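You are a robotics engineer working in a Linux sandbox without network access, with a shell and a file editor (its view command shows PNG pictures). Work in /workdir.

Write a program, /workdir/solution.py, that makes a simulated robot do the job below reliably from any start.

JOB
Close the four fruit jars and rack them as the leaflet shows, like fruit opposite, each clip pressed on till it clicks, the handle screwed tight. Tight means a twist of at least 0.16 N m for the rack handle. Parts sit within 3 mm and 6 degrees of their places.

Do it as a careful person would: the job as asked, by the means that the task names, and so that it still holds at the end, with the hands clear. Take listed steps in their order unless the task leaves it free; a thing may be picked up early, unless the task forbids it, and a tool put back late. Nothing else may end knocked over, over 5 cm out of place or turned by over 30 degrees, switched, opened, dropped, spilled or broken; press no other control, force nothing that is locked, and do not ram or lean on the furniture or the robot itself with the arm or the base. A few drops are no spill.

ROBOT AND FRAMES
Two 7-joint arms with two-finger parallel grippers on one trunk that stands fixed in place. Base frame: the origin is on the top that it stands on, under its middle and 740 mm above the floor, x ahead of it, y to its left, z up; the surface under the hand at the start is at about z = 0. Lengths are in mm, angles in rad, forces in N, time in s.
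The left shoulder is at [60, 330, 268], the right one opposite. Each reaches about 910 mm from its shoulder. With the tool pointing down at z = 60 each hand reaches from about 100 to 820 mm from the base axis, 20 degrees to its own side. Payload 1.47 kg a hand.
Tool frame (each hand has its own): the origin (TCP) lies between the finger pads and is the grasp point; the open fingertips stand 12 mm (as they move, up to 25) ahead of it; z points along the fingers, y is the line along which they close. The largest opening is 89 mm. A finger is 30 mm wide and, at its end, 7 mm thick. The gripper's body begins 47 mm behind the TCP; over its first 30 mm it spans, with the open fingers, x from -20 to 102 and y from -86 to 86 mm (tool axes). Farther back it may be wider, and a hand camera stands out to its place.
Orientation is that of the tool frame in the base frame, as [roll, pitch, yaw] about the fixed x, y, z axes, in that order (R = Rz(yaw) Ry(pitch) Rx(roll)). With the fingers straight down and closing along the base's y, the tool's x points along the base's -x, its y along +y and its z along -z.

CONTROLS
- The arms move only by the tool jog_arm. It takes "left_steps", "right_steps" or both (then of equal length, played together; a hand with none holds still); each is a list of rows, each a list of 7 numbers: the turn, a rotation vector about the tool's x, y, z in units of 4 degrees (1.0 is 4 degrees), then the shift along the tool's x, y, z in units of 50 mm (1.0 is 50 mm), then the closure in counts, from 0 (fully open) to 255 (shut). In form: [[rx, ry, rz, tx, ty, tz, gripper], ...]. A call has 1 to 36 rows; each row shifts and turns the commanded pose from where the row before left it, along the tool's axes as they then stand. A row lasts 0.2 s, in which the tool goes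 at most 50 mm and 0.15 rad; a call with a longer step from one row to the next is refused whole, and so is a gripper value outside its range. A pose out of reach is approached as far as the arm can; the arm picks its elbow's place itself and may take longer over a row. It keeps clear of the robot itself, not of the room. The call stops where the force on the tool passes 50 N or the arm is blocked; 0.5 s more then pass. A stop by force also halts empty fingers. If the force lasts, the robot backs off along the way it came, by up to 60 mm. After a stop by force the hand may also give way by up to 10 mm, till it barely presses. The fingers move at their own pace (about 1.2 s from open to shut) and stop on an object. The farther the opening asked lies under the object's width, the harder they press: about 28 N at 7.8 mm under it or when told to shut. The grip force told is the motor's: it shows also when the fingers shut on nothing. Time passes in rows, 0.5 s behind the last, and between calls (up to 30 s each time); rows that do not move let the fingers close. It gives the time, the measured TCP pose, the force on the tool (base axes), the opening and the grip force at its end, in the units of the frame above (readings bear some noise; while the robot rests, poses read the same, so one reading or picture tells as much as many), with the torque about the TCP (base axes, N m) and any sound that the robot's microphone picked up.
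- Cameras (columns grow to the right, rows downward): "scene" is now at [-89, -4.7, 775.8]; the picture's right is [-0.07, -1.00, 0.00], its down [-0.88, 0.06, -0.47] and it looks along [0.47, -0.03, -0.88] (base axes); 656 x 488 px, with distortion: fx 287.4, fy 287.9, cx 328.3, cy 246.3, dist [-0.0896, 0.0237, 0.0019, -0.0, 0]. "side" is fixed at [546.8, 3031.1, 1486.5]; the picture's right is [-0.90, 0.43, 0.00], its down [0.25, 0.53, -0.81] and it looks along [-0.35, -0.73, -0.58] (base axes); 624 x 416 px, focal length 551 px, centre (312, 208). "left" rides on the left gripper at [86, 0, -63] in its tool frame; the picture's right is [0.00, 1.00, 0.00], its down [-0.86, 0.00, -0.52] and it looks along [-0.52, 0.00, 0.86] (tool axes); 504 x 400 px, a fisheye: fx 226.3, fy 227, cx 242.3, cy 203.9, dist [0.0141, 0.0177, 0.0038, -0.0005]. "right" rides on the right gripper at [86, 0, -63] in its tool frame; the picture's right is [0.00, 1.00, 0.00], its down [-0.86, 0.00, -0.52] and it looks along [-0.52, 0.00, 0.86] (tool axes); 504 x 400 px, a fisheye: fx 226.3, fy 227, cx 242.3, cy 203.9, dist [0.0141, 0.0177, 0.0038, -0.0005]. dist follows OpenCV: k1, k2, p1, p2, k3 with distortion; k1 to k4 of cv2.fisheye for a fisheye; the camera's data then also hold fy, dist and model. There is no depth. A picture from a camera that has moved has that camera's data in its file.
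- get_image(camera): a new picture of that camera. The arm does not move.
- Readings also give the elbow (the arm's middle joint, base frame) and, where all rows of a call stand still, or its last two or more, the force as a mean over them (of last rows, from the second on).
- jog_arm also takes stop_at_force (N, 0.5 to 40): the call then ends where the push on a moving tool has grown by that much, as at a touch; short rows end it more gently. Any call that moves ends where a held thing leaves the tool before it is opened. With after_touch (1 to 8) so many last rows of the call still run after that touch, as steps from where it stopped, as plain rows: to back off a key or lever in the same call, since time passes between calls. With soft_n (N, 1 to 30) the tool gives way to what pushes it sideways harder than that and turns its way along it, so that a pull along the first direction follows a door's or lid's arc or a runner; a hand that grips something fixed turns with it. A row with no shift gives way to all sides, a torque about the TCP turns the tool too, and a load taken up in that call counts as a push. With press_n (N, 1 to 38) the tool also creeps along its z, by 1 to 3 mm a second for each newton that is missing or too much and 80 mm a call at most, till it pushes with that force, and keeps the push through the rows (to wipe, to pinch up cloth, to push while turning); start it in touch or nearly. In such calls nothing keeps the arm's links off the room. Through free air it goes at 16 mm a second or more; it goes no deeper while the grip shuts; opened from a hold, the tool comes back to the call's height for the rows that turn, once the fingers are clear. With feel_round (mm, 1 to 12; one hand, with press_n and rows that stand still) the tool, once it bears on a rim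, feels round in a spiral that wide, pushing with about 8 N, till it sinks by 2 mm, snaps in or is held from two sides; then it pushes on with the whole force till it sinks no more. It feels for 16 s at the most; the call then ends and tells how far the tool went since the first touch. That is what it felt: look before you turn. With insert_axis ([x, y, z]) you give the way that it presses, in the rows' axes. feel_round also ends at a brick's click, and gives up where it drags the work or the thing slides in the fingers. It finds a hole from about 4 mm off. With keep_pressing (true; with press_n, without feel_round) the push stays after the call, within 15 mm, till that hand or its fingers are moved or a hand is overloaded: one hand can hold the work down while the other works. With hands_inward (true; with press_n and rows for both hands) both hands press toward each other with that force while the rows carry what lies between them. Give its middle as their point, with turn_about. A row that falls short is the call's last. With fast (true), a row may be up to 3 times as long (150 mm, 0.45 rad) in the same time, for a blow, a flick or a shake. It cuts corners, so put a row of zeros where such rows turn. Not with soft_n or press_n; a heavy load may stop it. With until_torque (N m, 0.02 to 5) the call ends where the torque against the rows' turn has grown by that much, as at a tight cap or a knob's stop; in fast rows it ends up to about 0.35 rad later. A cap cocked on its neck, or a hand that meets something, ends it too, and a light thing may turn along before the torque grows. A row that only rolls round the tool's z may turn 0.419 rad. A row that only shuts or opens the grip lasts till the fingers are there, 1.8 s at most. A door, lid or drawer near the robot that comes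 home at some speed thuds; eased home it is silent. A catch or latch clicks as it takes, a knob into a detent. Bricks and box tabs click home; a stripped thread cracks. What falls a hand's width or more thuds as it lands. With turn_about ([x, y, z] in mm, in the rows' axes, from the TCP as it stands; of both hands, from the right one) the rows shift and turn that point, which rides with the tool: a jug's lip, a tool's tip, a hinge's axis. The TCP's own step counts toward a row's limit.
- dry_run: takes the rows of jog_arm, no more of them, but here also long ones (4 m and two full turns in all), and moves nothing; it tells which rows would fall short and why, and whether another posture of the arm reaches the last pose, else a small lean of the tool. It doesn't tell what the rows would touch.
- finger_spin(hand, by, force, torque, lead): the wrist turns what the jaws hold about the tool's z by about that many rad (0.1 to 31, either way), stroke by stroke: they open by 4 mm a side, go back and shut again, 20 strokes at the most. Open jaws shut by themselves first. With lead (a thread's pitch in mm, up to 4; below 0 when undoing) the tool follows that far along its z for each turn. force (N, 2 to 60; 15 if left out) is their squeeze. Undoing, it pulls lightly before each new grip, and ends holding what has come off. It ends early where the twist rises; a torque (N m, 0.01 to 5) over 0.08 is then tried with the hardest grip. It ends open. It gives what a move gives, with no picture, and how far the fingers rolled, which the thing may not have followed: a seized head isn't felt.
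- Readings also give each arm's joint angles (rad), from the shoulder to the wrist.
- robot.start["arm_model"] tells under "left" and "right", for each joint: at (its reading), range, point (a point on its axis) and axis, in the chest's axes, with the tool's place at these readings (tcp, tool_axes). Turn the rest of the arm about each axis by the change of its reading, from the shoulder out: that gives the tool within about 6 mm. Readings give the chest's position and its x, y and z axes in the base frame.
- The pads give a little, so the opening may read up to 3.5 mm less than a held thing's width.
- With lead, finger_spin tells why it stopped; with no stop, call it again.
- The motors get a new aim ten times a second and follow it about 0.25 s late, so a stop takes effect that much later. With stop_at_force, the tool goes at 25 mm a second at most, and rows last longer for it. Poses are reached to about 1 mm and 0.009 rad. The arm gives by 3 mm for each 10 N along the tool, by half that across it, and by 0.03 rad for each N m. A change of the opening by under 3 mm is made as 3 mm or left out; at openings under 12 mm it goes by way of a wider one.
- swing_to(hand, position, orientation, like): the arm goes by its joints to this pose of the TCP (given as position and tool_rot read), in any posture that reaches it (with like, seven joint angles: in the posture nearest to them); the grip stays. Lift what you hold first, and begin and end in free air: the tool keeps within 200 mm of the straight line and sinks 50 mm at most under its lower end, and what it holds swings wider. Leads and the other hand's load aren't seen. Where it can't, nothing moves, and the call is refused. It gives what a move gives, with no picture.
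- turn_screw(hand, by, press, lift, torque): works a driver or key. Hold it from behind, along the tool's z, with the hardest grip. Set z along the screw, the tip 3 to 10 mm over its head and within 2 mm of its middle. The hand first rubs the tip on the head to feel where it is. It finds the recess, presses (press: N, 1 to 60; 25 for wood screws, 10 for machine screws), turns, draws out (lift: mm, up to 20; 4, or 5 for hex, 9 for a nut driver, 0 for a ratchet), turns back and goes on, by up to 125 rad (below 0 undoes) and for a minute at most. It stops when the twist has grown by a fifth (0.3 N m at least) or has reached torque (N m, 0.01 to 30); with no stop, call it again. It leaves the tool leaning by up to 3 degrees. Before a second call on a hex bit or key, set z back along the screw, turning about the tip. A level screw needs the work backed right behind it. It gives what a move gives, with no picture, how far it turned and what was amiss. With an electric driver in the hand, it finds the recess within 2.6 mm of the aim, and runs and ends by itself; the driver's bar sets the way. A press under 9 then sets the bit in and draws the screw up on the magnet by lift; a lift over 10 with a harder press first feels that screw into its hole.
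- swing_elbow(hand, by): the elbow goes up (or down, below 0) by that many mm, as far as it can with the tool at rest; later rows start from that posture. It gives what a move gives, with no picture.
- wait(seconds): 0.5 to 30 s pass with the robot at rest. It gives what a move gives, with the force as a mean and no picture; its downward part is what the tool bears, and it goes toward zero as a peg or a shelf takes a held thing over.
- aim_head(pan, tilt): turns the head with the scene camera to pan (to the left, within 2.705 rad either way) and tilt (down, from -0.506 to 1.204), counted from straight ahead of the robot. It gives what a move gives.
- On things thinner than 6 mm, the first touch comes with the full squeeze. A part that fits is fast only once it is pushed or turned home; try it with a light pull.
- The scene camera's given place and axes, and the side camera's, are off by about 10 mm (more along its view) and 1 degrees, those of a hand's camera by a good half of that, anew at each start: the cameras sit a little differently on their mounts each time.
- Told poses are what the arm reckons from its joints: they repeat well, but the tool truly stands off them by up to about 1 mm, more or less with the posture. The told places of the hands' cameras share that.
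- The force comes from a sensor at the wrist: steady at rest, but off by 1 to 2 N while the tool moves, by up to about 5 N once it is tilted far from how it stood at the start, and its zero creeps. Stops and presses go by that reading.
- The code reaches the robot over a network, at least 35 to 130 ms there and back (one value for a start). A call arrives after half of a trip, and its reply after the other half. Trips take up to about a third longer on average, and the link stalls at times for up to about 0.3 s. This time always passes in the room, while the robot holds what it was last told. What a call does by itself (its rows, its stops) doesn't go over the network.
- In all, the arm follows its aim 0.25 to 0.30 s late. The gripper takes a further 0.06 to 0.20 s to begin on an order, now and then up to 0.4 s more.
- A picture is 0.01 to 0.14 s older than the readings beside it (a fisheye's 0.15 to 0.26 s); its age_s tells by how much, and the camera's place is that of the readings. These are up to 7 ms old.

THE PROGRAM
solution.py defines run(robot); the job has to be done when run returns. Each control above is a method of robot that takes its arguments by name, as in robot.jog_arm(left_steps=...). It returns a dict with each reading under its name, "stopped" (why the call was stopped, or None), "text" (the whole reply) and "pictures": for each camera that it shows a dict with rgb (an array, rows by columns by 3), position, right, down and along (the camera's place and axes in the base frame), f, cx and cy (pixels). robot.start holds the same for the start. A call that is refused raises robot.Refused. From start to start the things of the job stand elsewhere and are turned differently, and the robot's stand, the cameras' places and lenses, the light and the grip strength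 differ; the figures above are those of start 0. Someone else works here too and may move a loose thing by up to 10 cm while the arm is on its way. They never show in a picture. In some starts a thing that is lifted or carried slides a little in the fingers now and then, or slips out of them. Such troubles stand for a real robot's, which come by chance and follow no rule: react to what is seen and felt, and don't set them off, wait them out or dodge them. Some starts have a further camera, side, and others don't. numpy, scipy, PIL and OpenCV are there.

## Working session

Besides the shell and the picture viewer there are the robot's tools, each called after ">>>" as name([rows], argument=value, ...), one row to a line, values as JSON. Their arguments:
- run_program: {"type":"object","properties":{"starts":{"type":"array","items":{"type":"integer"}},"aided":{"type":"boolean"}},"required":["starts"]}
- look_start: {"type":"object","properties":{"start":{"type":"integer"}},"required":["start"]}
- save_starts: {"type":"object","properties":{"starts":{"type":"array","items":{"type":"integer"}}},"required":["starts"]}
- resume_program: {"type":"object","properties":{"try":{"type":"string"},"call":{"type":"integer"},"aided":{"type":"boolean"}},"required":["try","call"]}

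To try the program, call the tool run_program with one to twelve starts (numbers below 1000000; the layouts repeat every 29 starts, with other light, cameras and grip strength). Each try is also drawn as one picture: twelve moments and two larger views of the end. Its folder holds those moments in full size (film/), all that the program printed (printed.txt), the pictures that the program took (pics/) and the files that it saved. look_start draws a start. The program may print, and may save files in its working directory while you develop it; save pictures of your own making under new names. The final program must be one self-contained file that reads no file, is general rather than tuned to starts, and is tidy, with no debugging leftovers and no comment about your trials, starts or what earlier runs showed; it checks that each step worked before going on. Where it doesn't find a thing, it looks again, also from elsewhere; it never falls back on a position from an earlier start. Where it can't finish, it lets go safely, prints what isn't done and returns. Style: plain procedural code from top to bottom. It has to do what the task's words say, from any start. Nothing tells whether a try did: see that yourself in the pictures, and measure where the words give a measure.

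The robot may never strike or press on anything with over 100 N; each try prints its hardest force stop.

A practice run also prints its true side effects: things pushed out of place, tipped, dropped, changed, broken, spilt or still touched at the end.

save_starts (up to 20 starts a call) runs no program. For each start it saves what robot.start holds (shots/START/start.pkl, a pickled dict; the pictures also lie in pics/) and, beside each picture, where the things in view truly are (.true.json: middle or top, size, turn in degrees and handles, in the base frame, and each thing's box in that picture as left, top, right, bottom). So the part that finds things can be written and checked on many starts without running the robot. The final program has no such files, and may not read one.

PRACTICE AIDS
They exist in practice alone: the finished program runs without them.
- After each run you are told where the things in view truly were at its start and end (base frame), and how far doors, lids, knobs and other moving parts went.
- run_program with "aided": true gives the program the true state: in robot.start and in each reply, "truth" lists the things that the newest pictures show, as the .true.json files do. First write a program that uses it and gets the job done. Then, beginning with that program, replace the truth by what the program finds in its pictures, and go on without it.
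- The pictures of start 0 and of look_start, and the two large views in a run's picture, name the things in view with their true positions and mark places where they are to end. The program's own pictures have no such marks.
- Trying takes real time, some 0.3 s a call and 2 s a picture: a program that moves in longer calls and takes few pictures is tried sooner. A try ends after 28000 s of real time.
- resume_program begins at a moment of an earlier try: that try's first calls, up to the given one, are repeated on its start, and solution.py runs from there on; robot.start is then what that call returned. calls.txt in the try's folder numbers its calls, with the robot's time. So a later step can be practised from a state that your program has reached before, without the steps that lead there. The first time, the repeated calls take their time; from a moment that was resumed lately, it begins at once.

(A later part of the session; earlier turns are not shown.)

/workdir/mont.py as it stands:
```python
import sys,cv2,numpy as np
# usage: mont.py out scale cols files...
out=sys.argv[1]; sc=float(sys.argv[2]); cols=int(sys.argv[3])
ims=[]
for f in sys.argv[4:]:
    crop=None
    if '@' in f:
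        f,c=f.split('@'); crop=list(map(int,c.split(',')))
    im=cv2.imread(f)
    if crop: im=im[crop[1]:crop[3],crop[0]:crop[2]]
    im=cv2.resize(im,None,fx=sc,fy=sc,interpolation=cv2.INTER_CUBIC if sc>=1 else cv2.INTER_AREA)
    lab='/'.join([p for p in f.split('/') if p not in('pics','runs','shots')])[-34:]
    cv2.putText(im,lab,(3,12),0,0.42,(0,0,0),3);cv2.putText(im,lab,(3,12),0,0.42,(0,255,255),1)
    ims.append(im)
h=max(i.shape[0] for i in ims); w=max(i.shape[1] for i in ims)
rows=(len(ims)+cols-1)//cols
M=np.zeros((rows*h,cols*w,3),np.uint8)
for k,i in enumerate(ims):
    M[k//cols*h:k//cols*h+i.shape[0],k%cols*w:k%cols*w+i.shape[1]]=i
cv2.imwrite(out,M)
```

View /workdir/v/a.png

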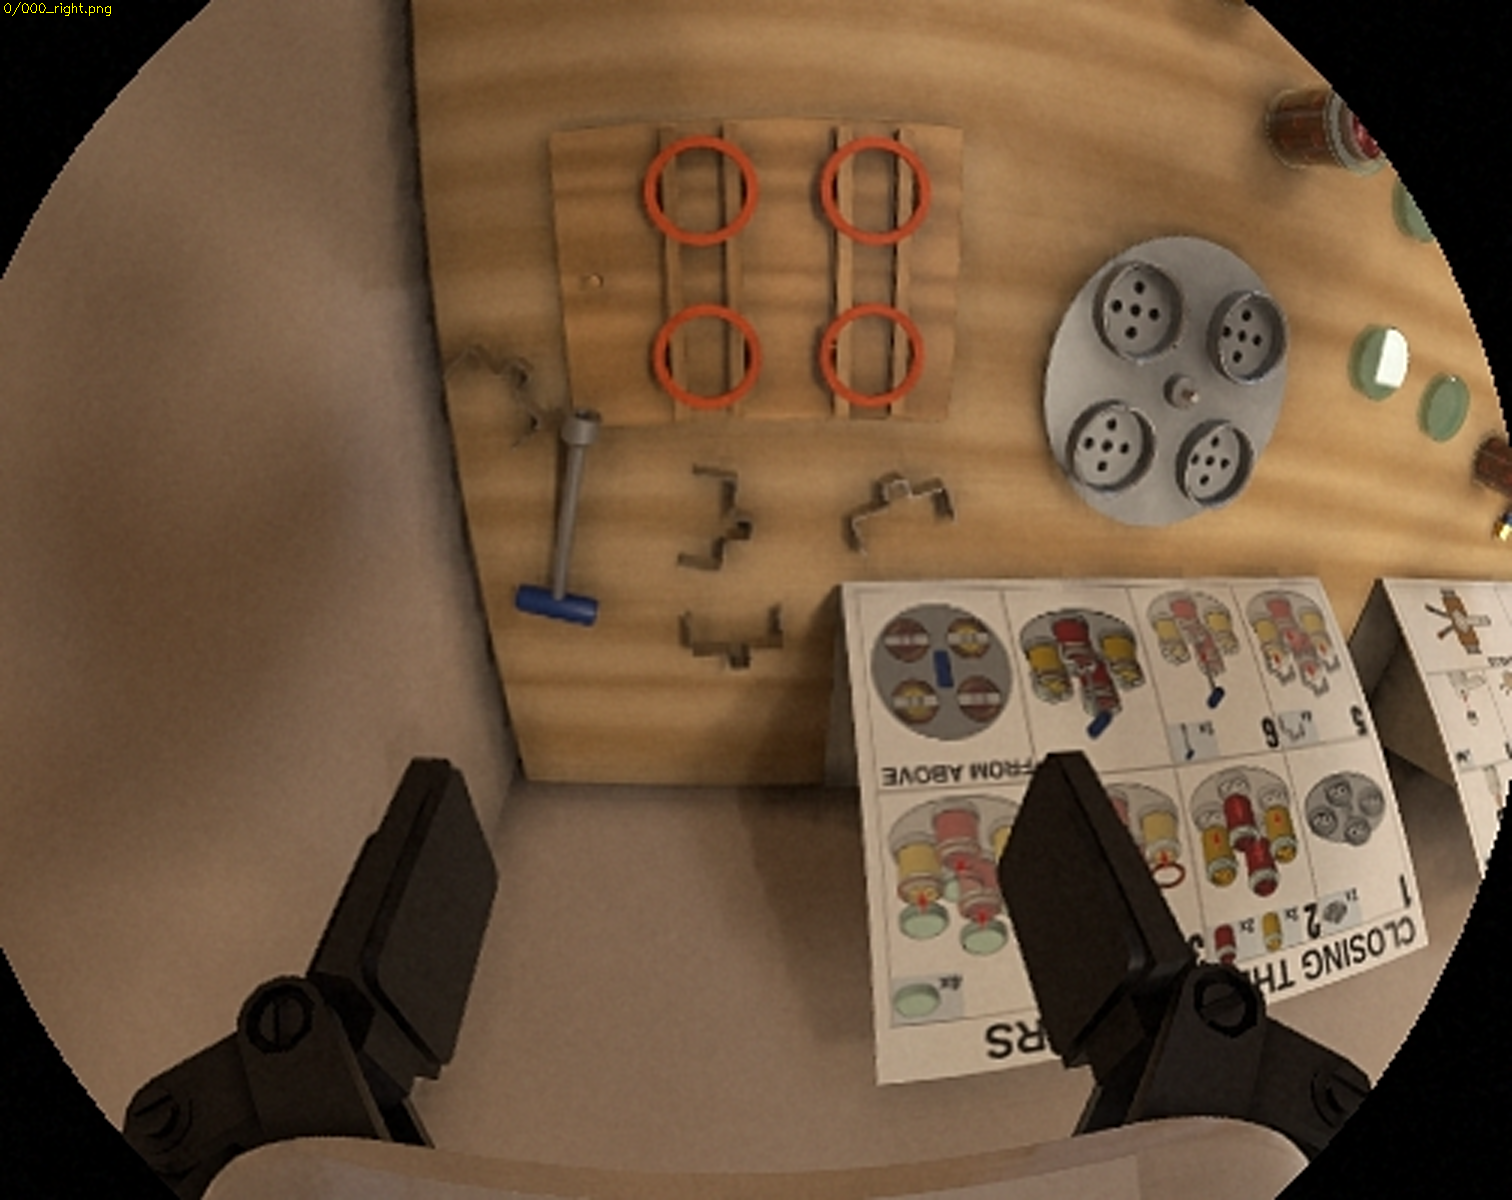

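View /workdir/v/b.png

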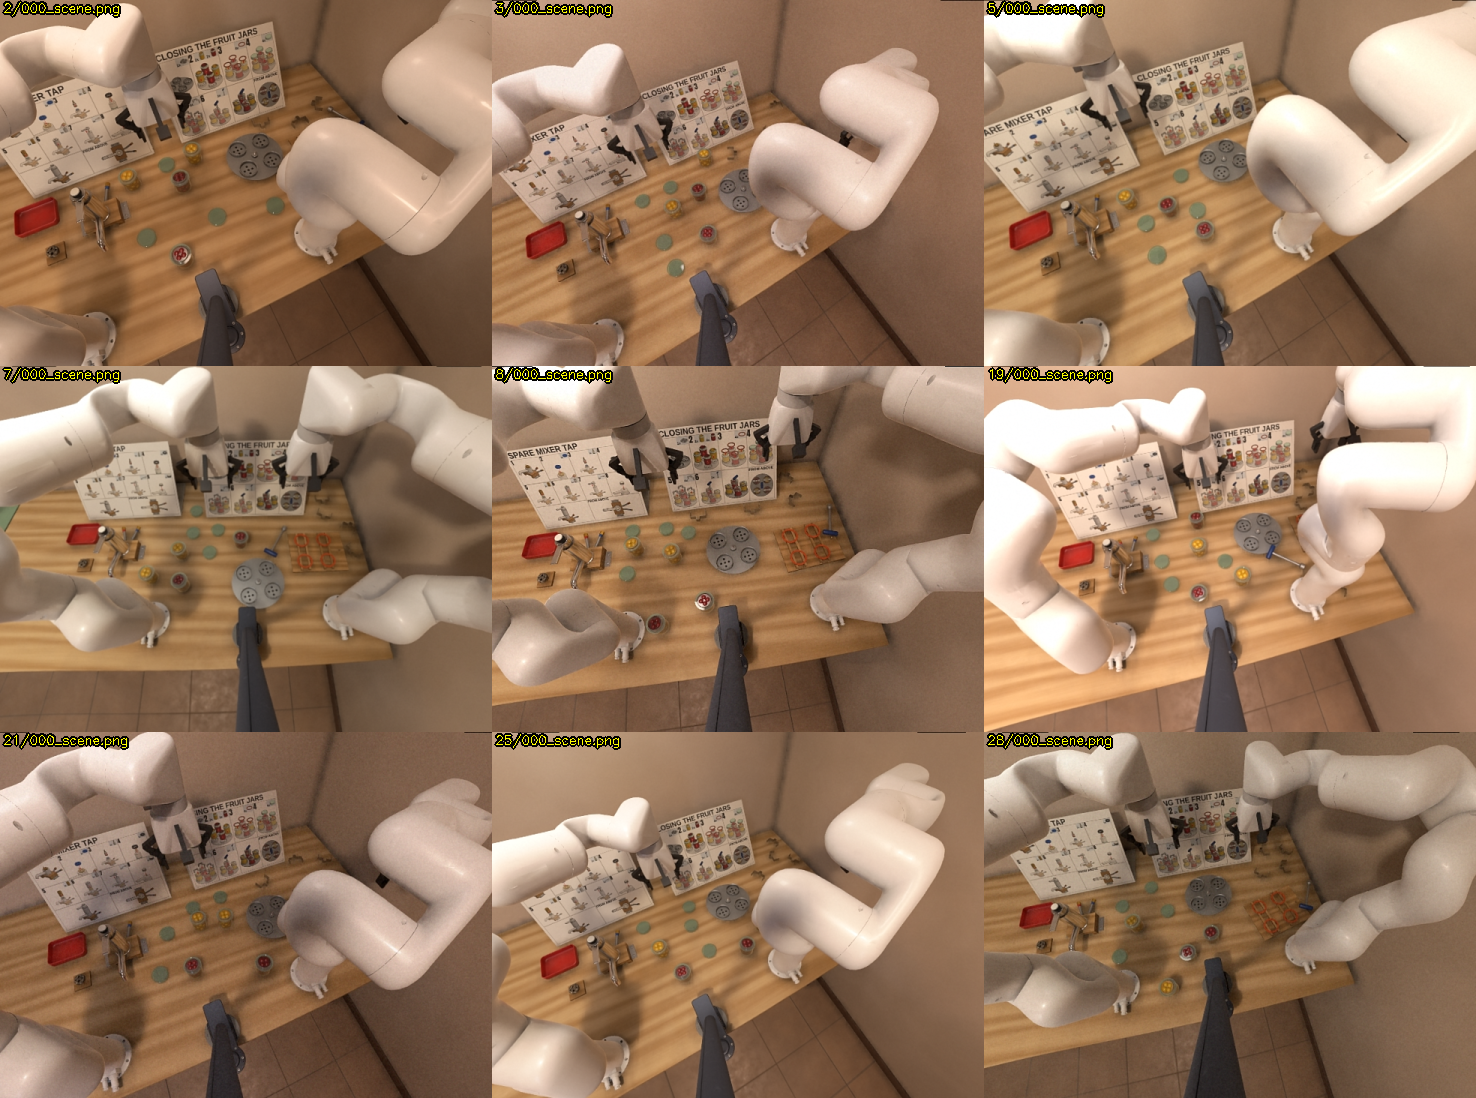

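```bash
cd /workdir; python3 mont.py v/a.png 0.8 4 shots/{1,2,3,4,5,6,7,8,9,10,11,12,13,14,15,16}/pics/000_right.png;python3 mont.py v/b.png 0.8 4 shots/{17,18,19,20,21,22,23,24,25,26,27,28}/pics/000_right.png
```

```text
(no output)
```

View /workdir/v/a.png

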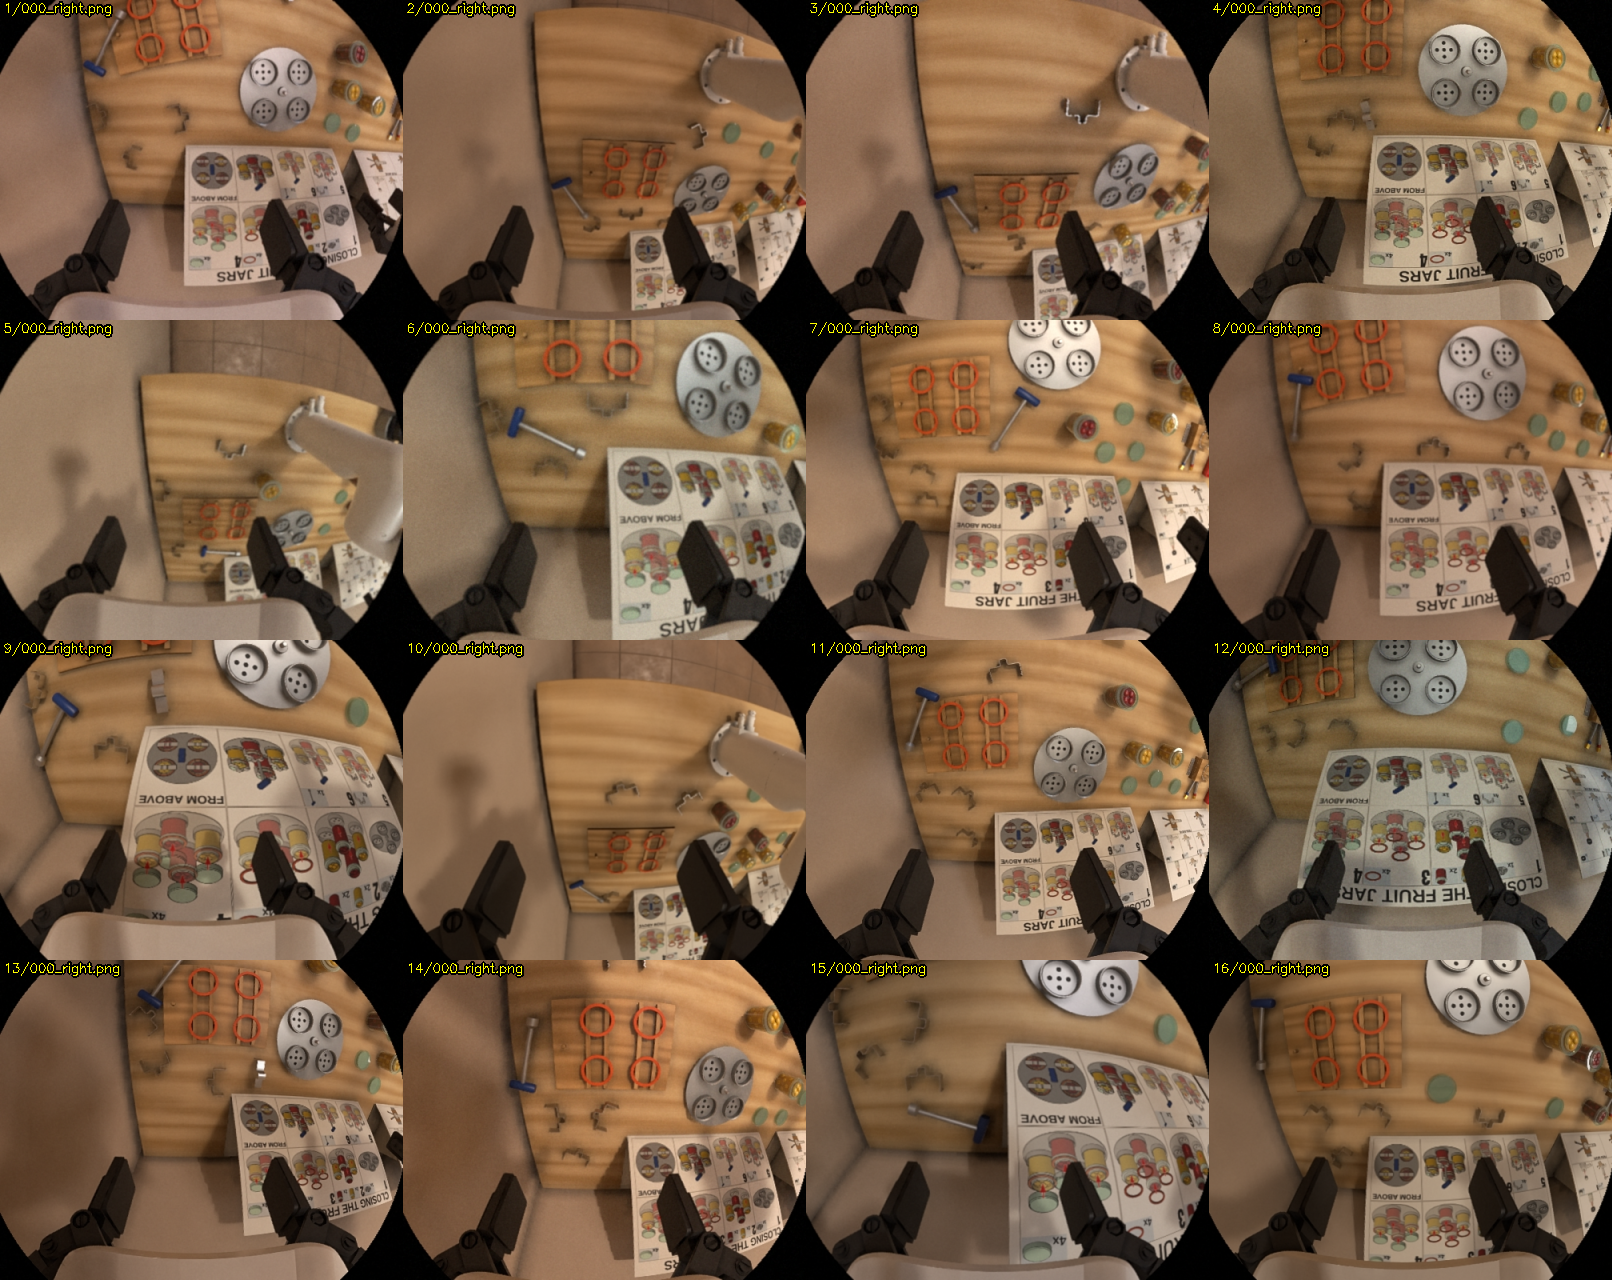

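View /workdir/v/b.png

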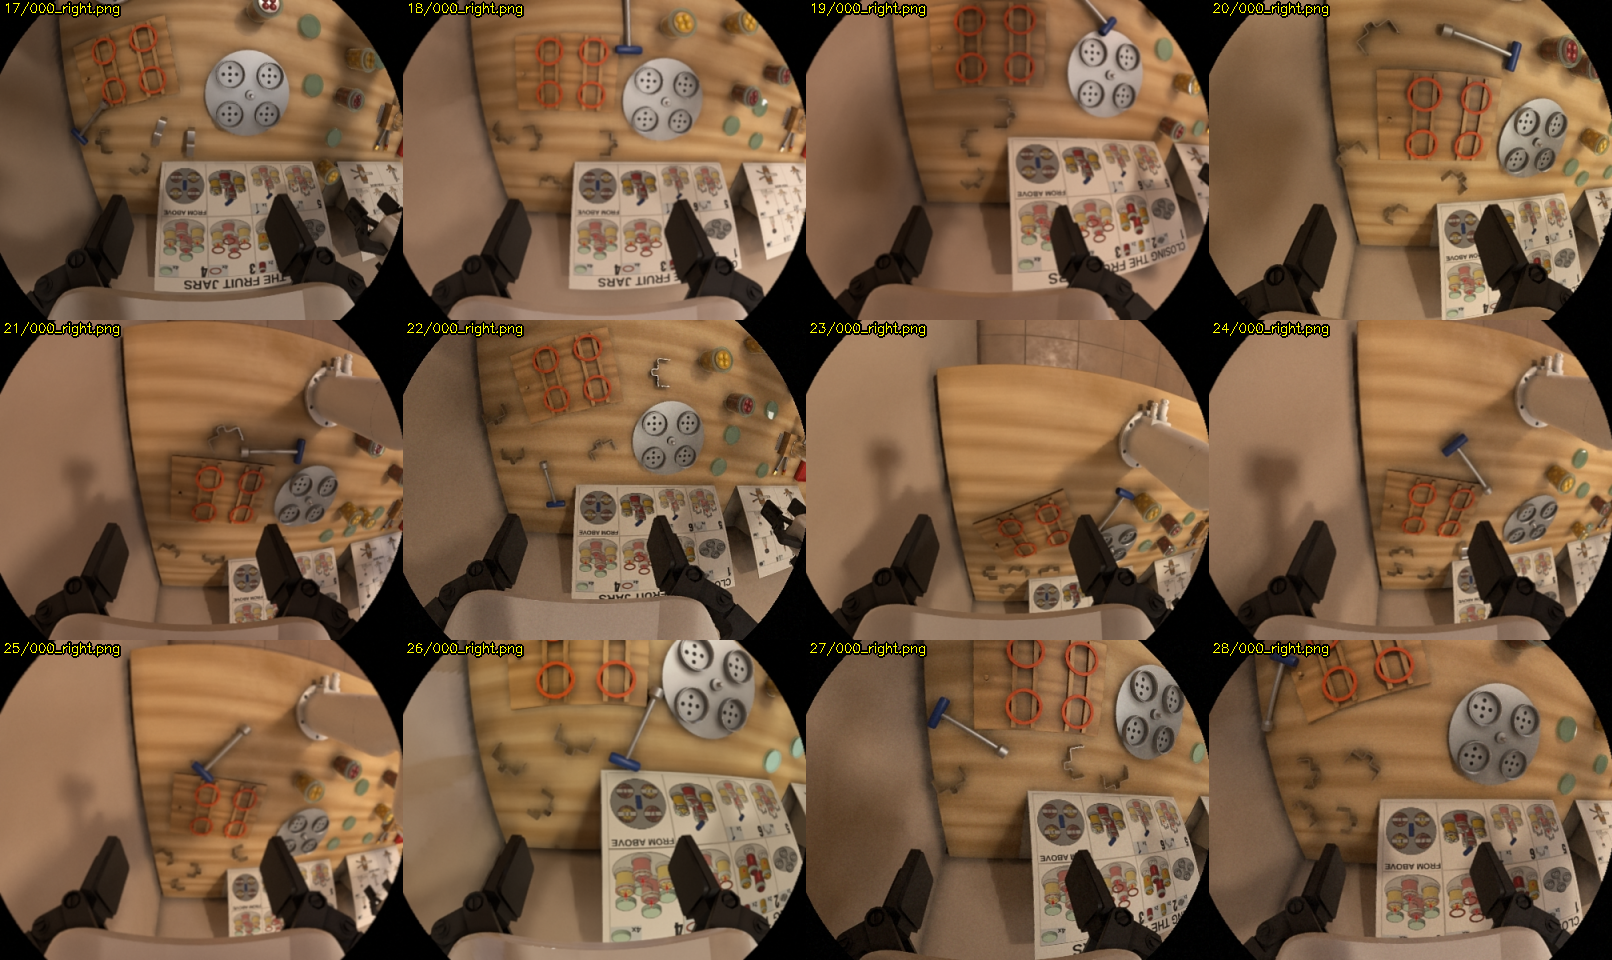

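```bash
cd /workdir; cat > xlib.py <<'E'
import numpy as np, cv2, pickle
from scipy.spatial.transform import Rotation as Rot
S={}
DOWN=np.diag([-1.,1,-1])
def rz(a): return Rot.from_euler('z',a,degrees=True).as_matrix()
def ry(a): return Rot.from_euler('y',a,degrees=True).as_matrix()
def rx(a): return Rot.from_euler('x',a,degrees=True).as_matrix()
def init(robot):
    S['robot']=robot; S['r']=robot.start; S['n']=0
    S['g']={h:(0 if robot.start[h+'_grip_width']>87 else cnt(robot.start[h+'_grip_width'])) for h in('left','right')}
def cnt(w): return float(np.clip((88.8-w)/88.8*255,0,255))
def pose(h):
    r=S['r']; return np.array(r[h+'_position'],float),Rot.from_euler('xyz',r[h+'_tool_rot']).as_matrix()
def call(name,**k):
    r=getattr(S['robot'],name)(**k)
    if 'left_position' in r: S['r']=r
    return r
def rows(p0,R0,p1,R1,g,step=45,ang=0.14,n=None):
    w=Rot.from_matrix(R0.T@R1).as_rotvec(); d=np.array(p1)-p0
    n=n or max(1,int(np.ceil(max(np.linalg.norm(d)/step,np.linalg.norm(w)/ang))))
    out=[];R=R0
    for i in range(n):
        out.append([*(np.degrees(w/n)/4),*(R.T@d/n/50),g]); R=R@Rot.from_rotvec(w/n).as_matrix()
    return [[float(x) for x in r] for r in out]
def go(h,p,R=None,g=None,step=45,ang=0.14,n=None,say=True,**k):
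    p0,R0=pose(h); R=R0 if R is None else R; p=p0 if p is None else np.array(p,float)
    if g is not None: S['g'][h]=g
    rs=rows(p0,R0,p,R,S['g'][h],step,ang,n)
    for i in range(0,len(rs),36):
        r=call('jog_arm',**{h+'_steps':rs[i:i+36]},**k)
        if r['stopped']: break
    p1,R1=pose(h)
    if say: print(f"go {h} -> {np.round(p,1)} err {np.round(p1-p,1)} rot {np.round(np.degrees(Rot.from_matrix(R1@R.T).as_rotvec()),2)} F {r[h+'_force']} w {r[h+'_grip_width']} ff {r[h+'_finger_force']} stop {r['stopped']}",snd(r))
    return r
def snd(r): return [l for l in r['text'].split('\n') if any(k in l.lower() for k in('sound','click','thud','micro','hear'))]
def grip(h,g):
    S['g'][h]=g; r=call('jog_arm',**{h+'_steps':[[0,0,0,0,0,0,g]]}); print('grip',h,round(g),r[h+'_grip_width'],r[h+'_finger_force'],r[h+'_force'],r['stopped'],snd(r)); return r
def pic(cam,name=None):
    r=S['robot'].get_image(camera=cam); P=r['pictures'][cam]
    S['n']+=1; name=name or f"p{S['n']:02d}"
    cv2.imwrite(f'{name}.png',P['rgb'][:,:,::-1])
    pickle.dump({**P,'state':{k:v for k,v in S['r'].items() if k not in('pictures',)},'truth':r.get('truth')},open(f'{name}.pkl','wb'))
    return P
CAMP=np.array([86,0,-63.]); CAMA=np.array([-.516,0,.8566])
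def look(h,target,dist,yaw=0,elev=90):
    "camera at dist from target, looking along heading yaw, elev deg below horizontal"
    R=rz(yaw)@ry(-(59-elev))@DOWN
    p=np.array(target)-R@CAMA*dist-R@CAMP
    return p,R
E
cat > x1.py <<'E'
def run(robot):
    init(robot)
    r=go('left',[330,330,330]); print(r['text']); print(r.keys(), r['pictures'].keys())
    go('right',*look('right',[570,-70,130],260,0,50)); pic('right','leaf')
    go('right',*look('right',[560,-150,110],170,0,50)); pic('right','leaf2')
    go('right',*look('right',[560,10,110],170,0,50)); pic('right','leaf3')
    go('right',*look('right',[600,-150,180],170,0,50)); pic('right','leaf4')
    go('right',*look('right',[600,10,180],170,0,50)); pic('right','leaf5')
    go('right',[380,-100,250],DOWN)
    pic('scene','scene1')
    go('right',[400,-76,70],DOWN); pic('right','rack')
    go('right',[400,-76,150],DOWN)
    go('right',[250,-4,110],DOWN); pic('right','jar')
    go('right',[250,60,130],DOWN)
    go('right',[255,129,45],DOWN); pic('right','lid')
    go('right',[255,129,150],DOWN)
    go('right',[380,-300,150],DOWN)
    go('right',[380,-330,60],DOWN); pic('right','rings')
    go('right',[504,-300,45],DOWN); pic('right','clip')
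    go('right',[480,-430,60],DOWN); pic('right','handle')
    go('right',[400,-330,300],DOWN)
    print(robot.dry_run(right_steps=[[0,0,0,-20,0,0,0]]))
E
cat xlib.py x1.py > solution.py
```

```text
(no output)
```

>>> run_program(starts=[0], aided=true)

```text
start 0: the program ran to its end; ended at 26 s after 31 calls; force stops 0; side effects: none; picture: runs/004_start0/film.png
truly, at the start (base frame, mm): preserving rack middle [414.0, -76.0, 15.0], turned -93.0 degrees; cherry jar middle [229.0, -4.0, 35.0], turned 7.0 degrees; rubber ring middle [319.0, -286.0, 18.0], turned -89.0 degrees; glass lid middle [245.0, 129.0, 7.0], turned 82.0 degrees; yellow plum jar middle [141.0, -62.0, 35.0], turned -44.0 degrees; rubber ring middle [321.0, -376.0, 18.0], turned -89.0 degrees; glass lid middle [281.0, 316.0, 7.0], turned -94.0 degrees; cherry jar middle [424.0, 327.0, 35.0], turned -137.0 degrees; rubber ring middle [409.0, -284.0, 18.0], turned -89.0 degrees; glass lid middle [368.0, 116.0, 7.0], turned 90.0 degrees; yellow plum jar middle [147.0, 145.0, 35.0], turned 39.0 degrees; rubber ring middle [411.0, -374.0, 18.0], turned -89.0 degrees; glass lid middle [390.0, 220.0, 7.0], turned -173.0 degrees; spring clip middle [598.0, -358.0, 8.0], turned 96.0 degrees; spring clip middle [504.0, -257.0, 8.0], turned -68.0 degrees; spring clip middle [426.0, -494.0, 8.0], turned -141.0 degrees
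truly, at the end (base frame, mm): preserving rack middle [414.0, -76.0, 15.0], turned -93.0 degrees; cherry jar middle [229.0, -4.0, 35.0], turned 7.0 degrees; rubber ring middle [319.0, -286.0, 18.0], turned -89.0 degrees; glass lid middle [245.0, 129.0, 7.0], turned 82.0 degrees; yellow plum jar middle [141.0, -62.0, 35.0], turned -44.0 degrees; rubber ring middle [321.0, -376.0, 18.0], turned -89.0 degrees; glass lid middle [281.0, 316.0, 7.0], turned -94.0 degrees; cherry jar middle [424.0, 327.0, 35.0], turned -137.0 degrees; rubber ring middle [409.0, -284.0, 18.0], turned -89.0 degrees; glass lid middle [368.0, 116.0, 7.0], turned 90.0 degrees; yellow plum jar middle [147.0, 145.0, 35.0], turned 39.0 degrees; rubber ring middle [411.0, -374.0, 18.0], turned -89.0 degrees; glass lid middle [390.0, 220.0, 7.0], turned -173.0 degrees; spring clip middle [598.0, -358.0, 8.0], turned 96.0 degrees; spring clip middle [504.0, -257.0, 8.0], turned -68.0 degrees; spring clip middle [426.0, -494.0, 8.0], turned -141.0 degrees
 short: row 1 (row 1: the arm is stretched; short by 680.0 mm and 0.0 rad; no clear posture reaches the last pose from here)', 'right hand would fall short': 'row 1 (row 1: the arm is stretched; short by 680.0 mm and 0.0 rad; no clear posture reaches the last pose from here)', 'truth': [{'name': 'preserving rack', 'centre': [414.0, -76.0, 15.0], 'size': [194.0, 194.0, 29.0], 'yaw': -93.0, 'tilt': 0, 'foot_top_z': [0.0, 29.0]}, {'name': 'cherry jar', 'centre': [229.0, -4.0, 35.0], 'size': [58.0, 58.0, 69.0], 'yaw': 7.0, 'tilt': 0, 'foot_top_z': [0.0, 69.0]}, {'name': 'rubber ring', 'centre': [319.0, -286.0, 18.0], 'size': [57.0, 57.0, 3.0], 'yaw': -89.0, 'tilt': 0, 'foot_top_z': [16.0, 19.0]}, {'name': 'glass lid', 'centre': [245.0, 129.0, 7.0], 'size':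 [57.0, 57.0, 14.0], 'yaw': 82.0, 'tilt': 0, 'foot_top_z': [0.0, 14.0]}, {'name': 'yellow plum jar', 'centre': [141.0, -62.0, 35.0], 'size': [58.0, 58.0, 69.0], 'yaw': -44.0, 'tilt': 0, 'foot_top_z': [0.0, 69.0]}, {'name': 'rubber ring', 'centre': [321.0, -376.0, 18.0], 'size': [57.0, 57.0, 3.0], 'yaw': -89.0, 'tilt': 0, 'foot_top_z': [16.0, 19.0]}, {'name': 'glass lid', 'centre': [281.0, 316.0, 7.0], 'size': [57.0, 57.0, 14.0], 'yaw': -94.0, 'tilt': 0, 'foot_top_z': [0.0, 14.0]}, {'name': 'cherry jar', 'centre': [424.0, 327.0, 35.0], 'size': [58.0, 58.0, 69.0], 'yaw': -137.0, 'tilt': 0, 'foot_top_z': [0.0, 69.0]}, {'name': 'rubber ring', 'centre': [409.0, -284.0, 18.0], 'size': [57.0, 57.0, 3.0], 'yaw': -89.0, 'tilt': 0, 'foot_top_z': [16.0, 19.0]}, {'name': 'glass lid', 'centre': [368.0, 116.0, 7.0], 'size': [57.0, 57.0, 14.0], 'yaw': 90.0, 'tilt': 0, 'foot_top_z': [0.0, 14.0]}, {'name': 'yellow plum jar', 'centre': [147.0, 145.0, 35.0], 'size': [58.0, 58.0, 69.0], 'yaw': 39.0, 'tilt': 0, 'foot_top_z': [0.0, 69.0]}, {'name': 'rubber ring', 'centre': [411.0, -374.0, 18.0], 'size': [57.0, 57.0, 3.0], 'yaw': -89.0, 'tilt': 0, 'foot_top_z': [16.0, 19.0]}, {'name': 'glass lid', 'centre': [390.0, 220.0, 7.0], 'size': [57.0, 57.0, 14.0], 'yaw': -173.0, 'tilt': 0, 'foot_top_z': [0.0, 14.0]}, {'name': 'spring clip', 'centre': [598.0, -358.0, 8.0], 'size': [64.0, 16.0, 42.0], 'yaw': 96.0, 'tilt': 90, 'foot_top_z': [0.0, 16.0]}, {'name': 'spring clip', 'centre': [504.0, -257.0, 8.0], 'size': [64.0, 16.0, 42.0], 'yaw': -68.0, 'tilt': 90, 'foot_top_z': [0.0, 16.0]}, {'name': 'spring clip', 'centre': [426.0, -494.0, 8.0], 'size': [64.0, 16.0, 42.0], 'yaw': -141.0, 'tilt': 90, 'foot_top_z': [0.0, 16.0]}], 'pictures': {}}
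```

```bash
cd /workdir; ls runs/004_start0 runs/004_start0/pics | head -60; cut -c1-260 runs/004_start0/printed.txt; cat runs/004_start0/calls.txt | cut -c1-150| head -5; python3 - <<'E'
import cv2,numpy as np
ims=[cv2.resize(cv2.imread(f'runs/004_start0/leaf{k}.png')[::-1,::-1],None,fx=1.6,fy=1.6,interpolation=cv2.INTER_CUBIC) for k in (5,4,3,2)]
cv2.imwrite('v/a.png',np.vstack([np.hstack(ims[:2]),np.hstack(ims[2:])]))
E
```

```text
runs/004_start0:
calls.txt
clip.pkl
clip.png
film
film.png
handle.pkl
handle.png
jar.pkl
jar.png
leaf.pkl
leaf.png
leaf2.pkl
leaf2.png
leaf3.pkl
leaf3.png
leaf4.pkl
leaf4.png
leaf5.pkl
leaf5.png
lid.pkl
lid.png
pics
printed.txt
rack.pkl
rack.png
rings.pkl
rings.png
scene1.pkl
scene1.png
solution.py

runs/004_start0/pics:
000_left.json
000_left.png
000_right.json
000_right.png
000_scene.json
000_scene.png
000_side.json
000_side.png
003_right.json
003_right.png
006_right.json
006_right.png
008_right.json
008_right.png
010_right.json
010_right.png
013_right.json
013_right.png
015_scene.json
015_scene.png
017_right.json
017_right.png
020_right.json
020_right.png
023_right.json
023_right.png
028_right.json
go left -> [330. 330. 330.] err [-0.5  1.4 -0.1] rot [-0.29 -0.11 -0.11] F [0.4, 0.0, 0.1] w 88.7 ff 0.0 stop None []
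time: 2.0
left_position: [329.5, 331.4, 329.9]
left_tool_rot: [-3.137, 0.002, 3.14]
left_force: [0.4, 0.0, 0.1]
left_moment: [0.01, 0.05, 0.0]
left_grip_width: 88.7
left_finger_force: 0.0
left_joint angles: [0.485, -0.775, -0.323, 2.353, -0.22, 1.534, -2.883]
left_elbow: [-82.0, 424.0, 512.1]
right_position: [428.5, -359.8, 327.6]
right_tool_rot: [3.141, -0.002, -3.14]
right_force: [0.1, -0.1, 0.1]
right_moment: [0.02, 0.01, 0.0]
right_grip_width: 88.7
right_finger_force: 0.1
right_joint angles: [-1.028, -0.536, 0.726, 2.107, 0.347, 1.461, 2.724]
right_elbow: [29.9, -213.0, 540.1]
left joints allow a turn about the tool's z of: [1.571, -6.283]
chest position: [0.1, -0.0, 268.1]
chest axes: [[1.0, 0.0001, 0.0], [-0.0001, 1.0, 0.0], [0.0, 0.0, 1.0]]
head pan, tilt: [-0.066, 1.084]
dict_keys(['stopped', 'text', 'time', 'left_position', 'left_tool_rot', 'left_force', 'left_moment', 'left_grip_width', 'left_finger_force', 'left_joint angles', 'left_elbow', 'right_position', 'right_tool_rot', 'right_force', 'right_moment', 'right_grip_width
go right -> [497.4 -70.  280.2] err [ 0.7 -0.2 -0.6] rot [-0.43  0.12 -0.09] F [0.0, -0.2, 0.1] w 88.7 ff 0.0 stop None []
go right -> [ 545.4 -150.   191.3] err [-0.3  0.4 -0.3] rot [0.32 0.01 0.26] F [0.0, -0.1, 0.3] w 88.7 ff 0.0 stop None []
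go right -> [545.4  10.  191.3] err [-1.5  1.4 -1.4] rot [-0.09  0.    0.76] F [-0.1, -0.4, 0.0] w 88.7 ff 0.1 stop None []
go right -> [ 585.4 -150.   261.3] err [-1.  -2.3  2.2] rot [ 0.2   0.   -0.69] F [0.1, -0.1, 0.6] w 88.7 ff 0.1 stop None []
go right -> [585.4  10.  261.3] err [  0.4 -24.4  -0.8] rot [-0.2   0.   -0.18] F [0.1, 0.1, 0.0] w 88.7 ff 0.1 stop None []
go right -> [ 380. -100.  250.] err [-0.3  0.3 -0.8] rot [ 0.09 -0.17  0.09] F [-0.4, 0.6, 0.3] w 88.7 ff 0.0 stop None []
go right -> [400. -76.  70.] err [-20.  -23.6 175.9] rot [0.03 0.   0.02] F [-0.3, 0.0, 0.4] w 88.7 ff 0.1 stop None []
go right -> [400. -76. 150.] err [-20.  -23.6  96. ] rot [0.03 0.   0.09] F [-0.3, 0.1, 0.4] w 88.7 ff 0.0 stop None []
go right -> [250.  -4. 110.] err [130.  -95.6 136. ] rot [0.03 0.   0.09] F [-0.4, 0.1, 0.5] w 88.7 ff 0.0 stop None []
go right -> [250.  60. 130.] err [ 130.  -159.6  116. ] rot [0.03 0.   0.09] F [-0.3, 0.1, 0.3] w 88.7 ff 0.1 stop None []
go right -> [255. 129.  45.] err [ 125.  -228.6  201. ] rot [0.03 0.   0.02] F [-0.3, 0.1, 0.4] w 88.7 ff 0.0 stop None []
go right -> [255. 129. 150.] err [ 125.  -228.6   96. ] rot [0.03 0.   0.09] F [-0.3, 0.0, 0.4] w 88.7 ff 0.0 stop None []
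go right -> [ 380. -300.  150.] err [  0.2 199.2  95.9] rot [0.03 0.   0.02] F [-0.2, 0.0, 0.3] w 88.7 ff 0.0 stop None []
go right -> [ 380. -330.   60.] err [2.000e-01 2.292e+02 1.859e+02] rot [0.03 0.   0.09] F [-0.2, -0.1, 0.3] w 88.7 ff 0.0 stop None []
go right -> [ 504. -300.   45.] err [ 1.  -0.6 -0.9] rot [0.02 0.23 0.09] F [-0.1, 0.0, 0.5] w 88.7 ff 0.0 stop None []
go right -> [ 480. -430.   60.] err [-0.3  1.4  0.5] rot [ 0.09 -0.4  -0.03] F [-0.5, 0.0, -0.1] w 88.7 ff 0.1 stop None []
go right -> [ 400. -330.  300.] err [-0.2  0.3  0.8] rot [-0.02 -0.23 -0.09] F [-0.6, 0.0, 0.0] w 88.7 ff 0.0 stop None []
{'stopped': None, 'text': 'right hand would fall short: row 1 (row 1: the arm is stretched; short by 680.0 mm and 0.0 rad; no clear posture reaches the last pose from here)', 'right hand would fall short': 'row 1 (row 1: the arm is stretched; short by 680.0 mm
1 2.0 s jog_arm
2 4.1 s jog_arm
3 4.2 s get_image
4 5.5 s jog_arm
5 5.6 s get_image
```

View /workdir/v/a.png

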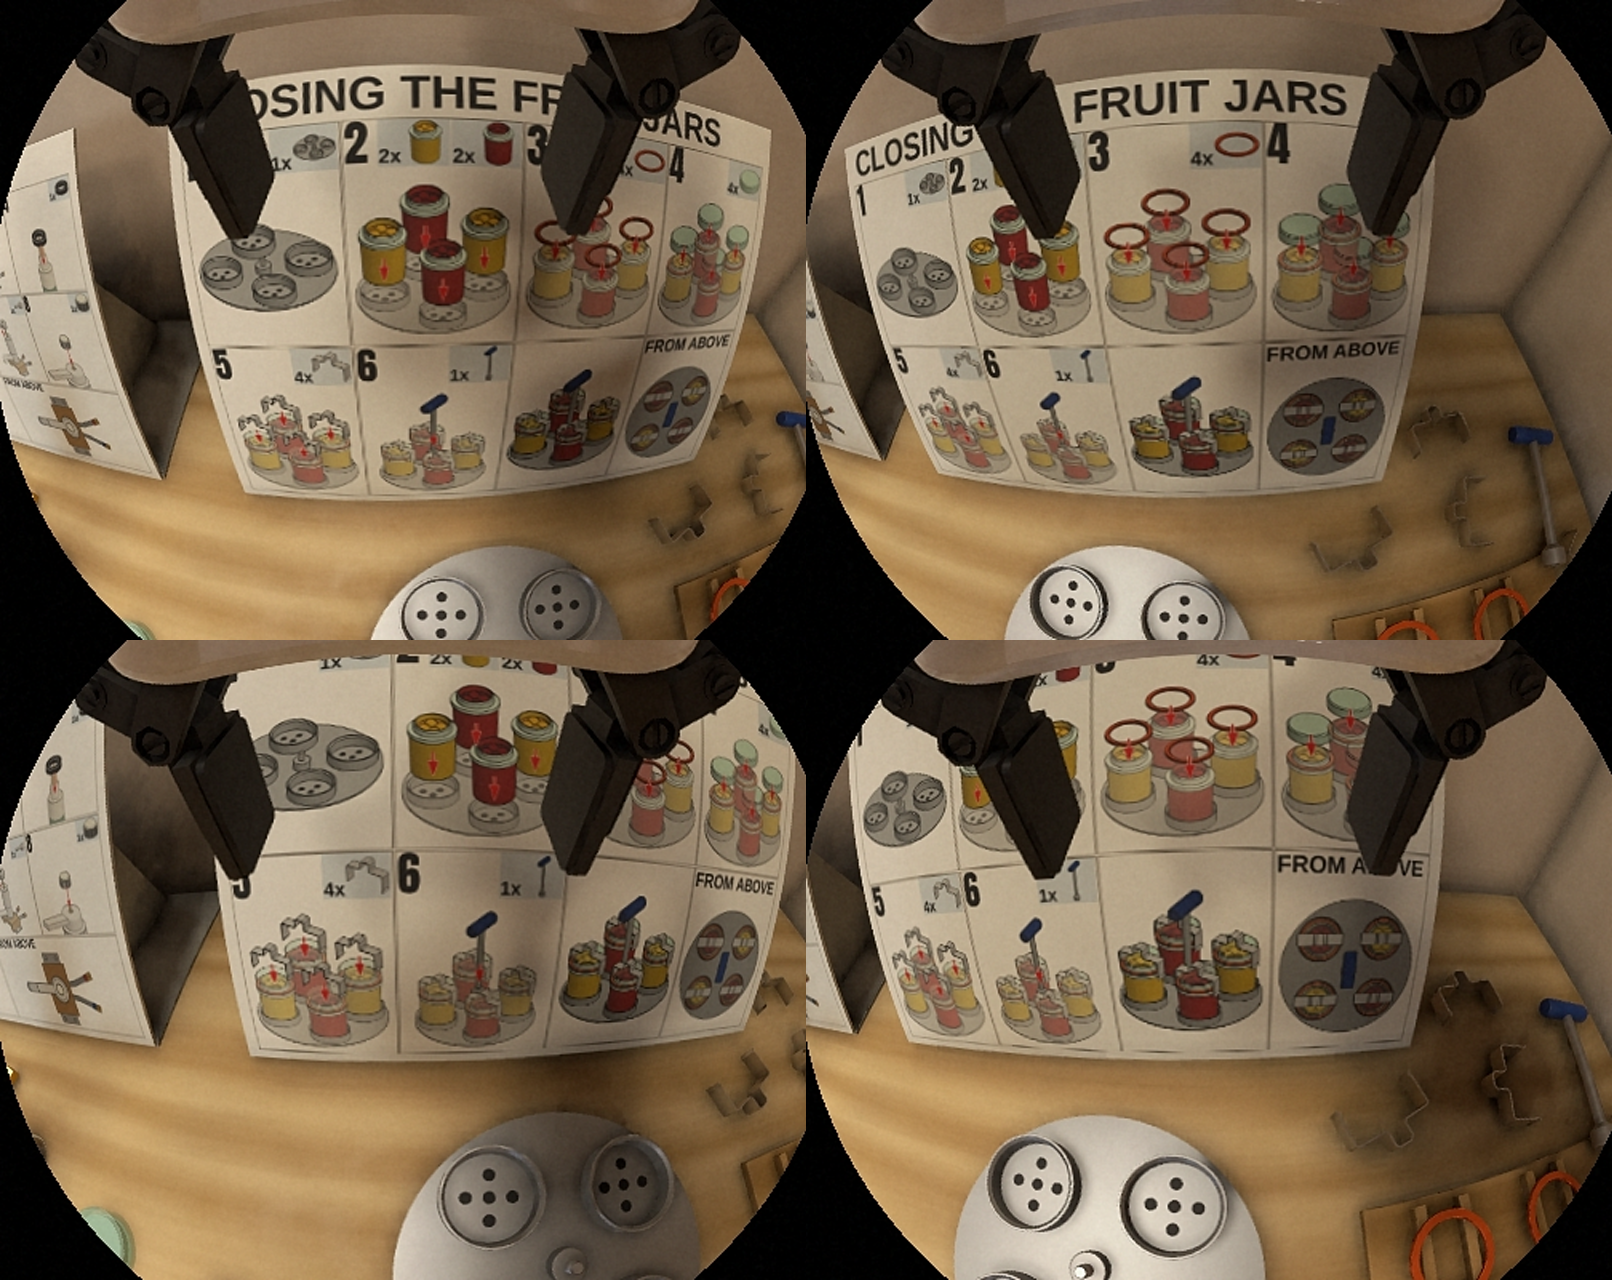

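```bash
cd /workdir; python3 - <<'E'
import pickle
for n in('leaf4','leaf5','rack','jar','clip'):
    print(n);print('\n'.join(l[:300] for l in pickle.load(open(f'runs/004_start0/{n}.pkl','rb'))['state']['text'].split('\n') if not l.startswith(('left','chest','head','right_f','right_m','right_g'))))
E
python3 mont.py v/a.png 1.5 2 runs/004_start0/{clip,handle,scene1,rack}.png
```

```text
leaf4
time: 9.2
right_position: [584.4, -152.3, 263.5]
right_tool_rot: [3.138, 0.157, 3.129]
right_joint angles: [-1.861, -1.525, 1.011, 1.691, 1.518, 1.977, 2.731]
right_elbow: [186.1, -63.1, 309.0]
right joints allow a turn about the tool's z of: [0.175, -5.76]
leaf5
time: 10.7
right_position: [585.8, -14.4, 260.5]
right_tool_rot: [-3.138, 0.157, 3.139]
right_joint angles: [-1.815, -1.504, 1.025, 1.401, 1.606, 1.963, 3.063]
right_elbow: [174.1, -58.9, 314.9]
right hand out of reach, approached as far as the arm can: row 4 (row 4: joint 7 at its end (1 is at the shoulder); short by 25.0 mm and 0.0 rad)
right joints allow a turn about the tool's z of: [0.0, -6.109]
rack
time: 13.7
right_position: [380.0, -99.6, 245.9]
right_tool_rot: [3.141, 0.0, 3.142]
right_joint angles: [-1.306, -1.595, 0.932, 2.126, 1.22, 2.117, 2.761]
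right_elbow: [23.0, -35.9, 291.9]
right hand out of reach, approached as far as the arm can: row 1 (row 1: the arm would meet the robot's body; short by 33.0 mm and 0.0 rad)
right joints allow a turn about the tool's z of: [0.0, 0.0]
jar
time: 15.5
right_position: [380.0, -99.6, 246.0]
right_tool_rot: [3.141, 0.0, -3.14]
right_joint angles: [-1.306, -1.595, 0.932, 2.126, 1.22, 2.117, 2.761]
right_elbow: [24.0, -36.0, 291.9]
right hand out of reach, approached as far as the arm can: row 1 (row 1: the arm would meet the robot's body; short by 42.0 mm and 0.0 rad)
right joints allow a turn about the tool's z of: [0.0, 0.0]
clip
time: 22.0
right_position: [505.0, -300.6, 44.1]
right_tool_rot: [-3.142, -0.004, -3.14]
right_joint angles: [-1.751, -1.662, 1.471, 2.21, 1.583, 1.707, 2.327]
right_elbow: [164.1, -51.8, 246.8]
right joints allow a turn about the tool's z of: [0.698, -5.411]
```

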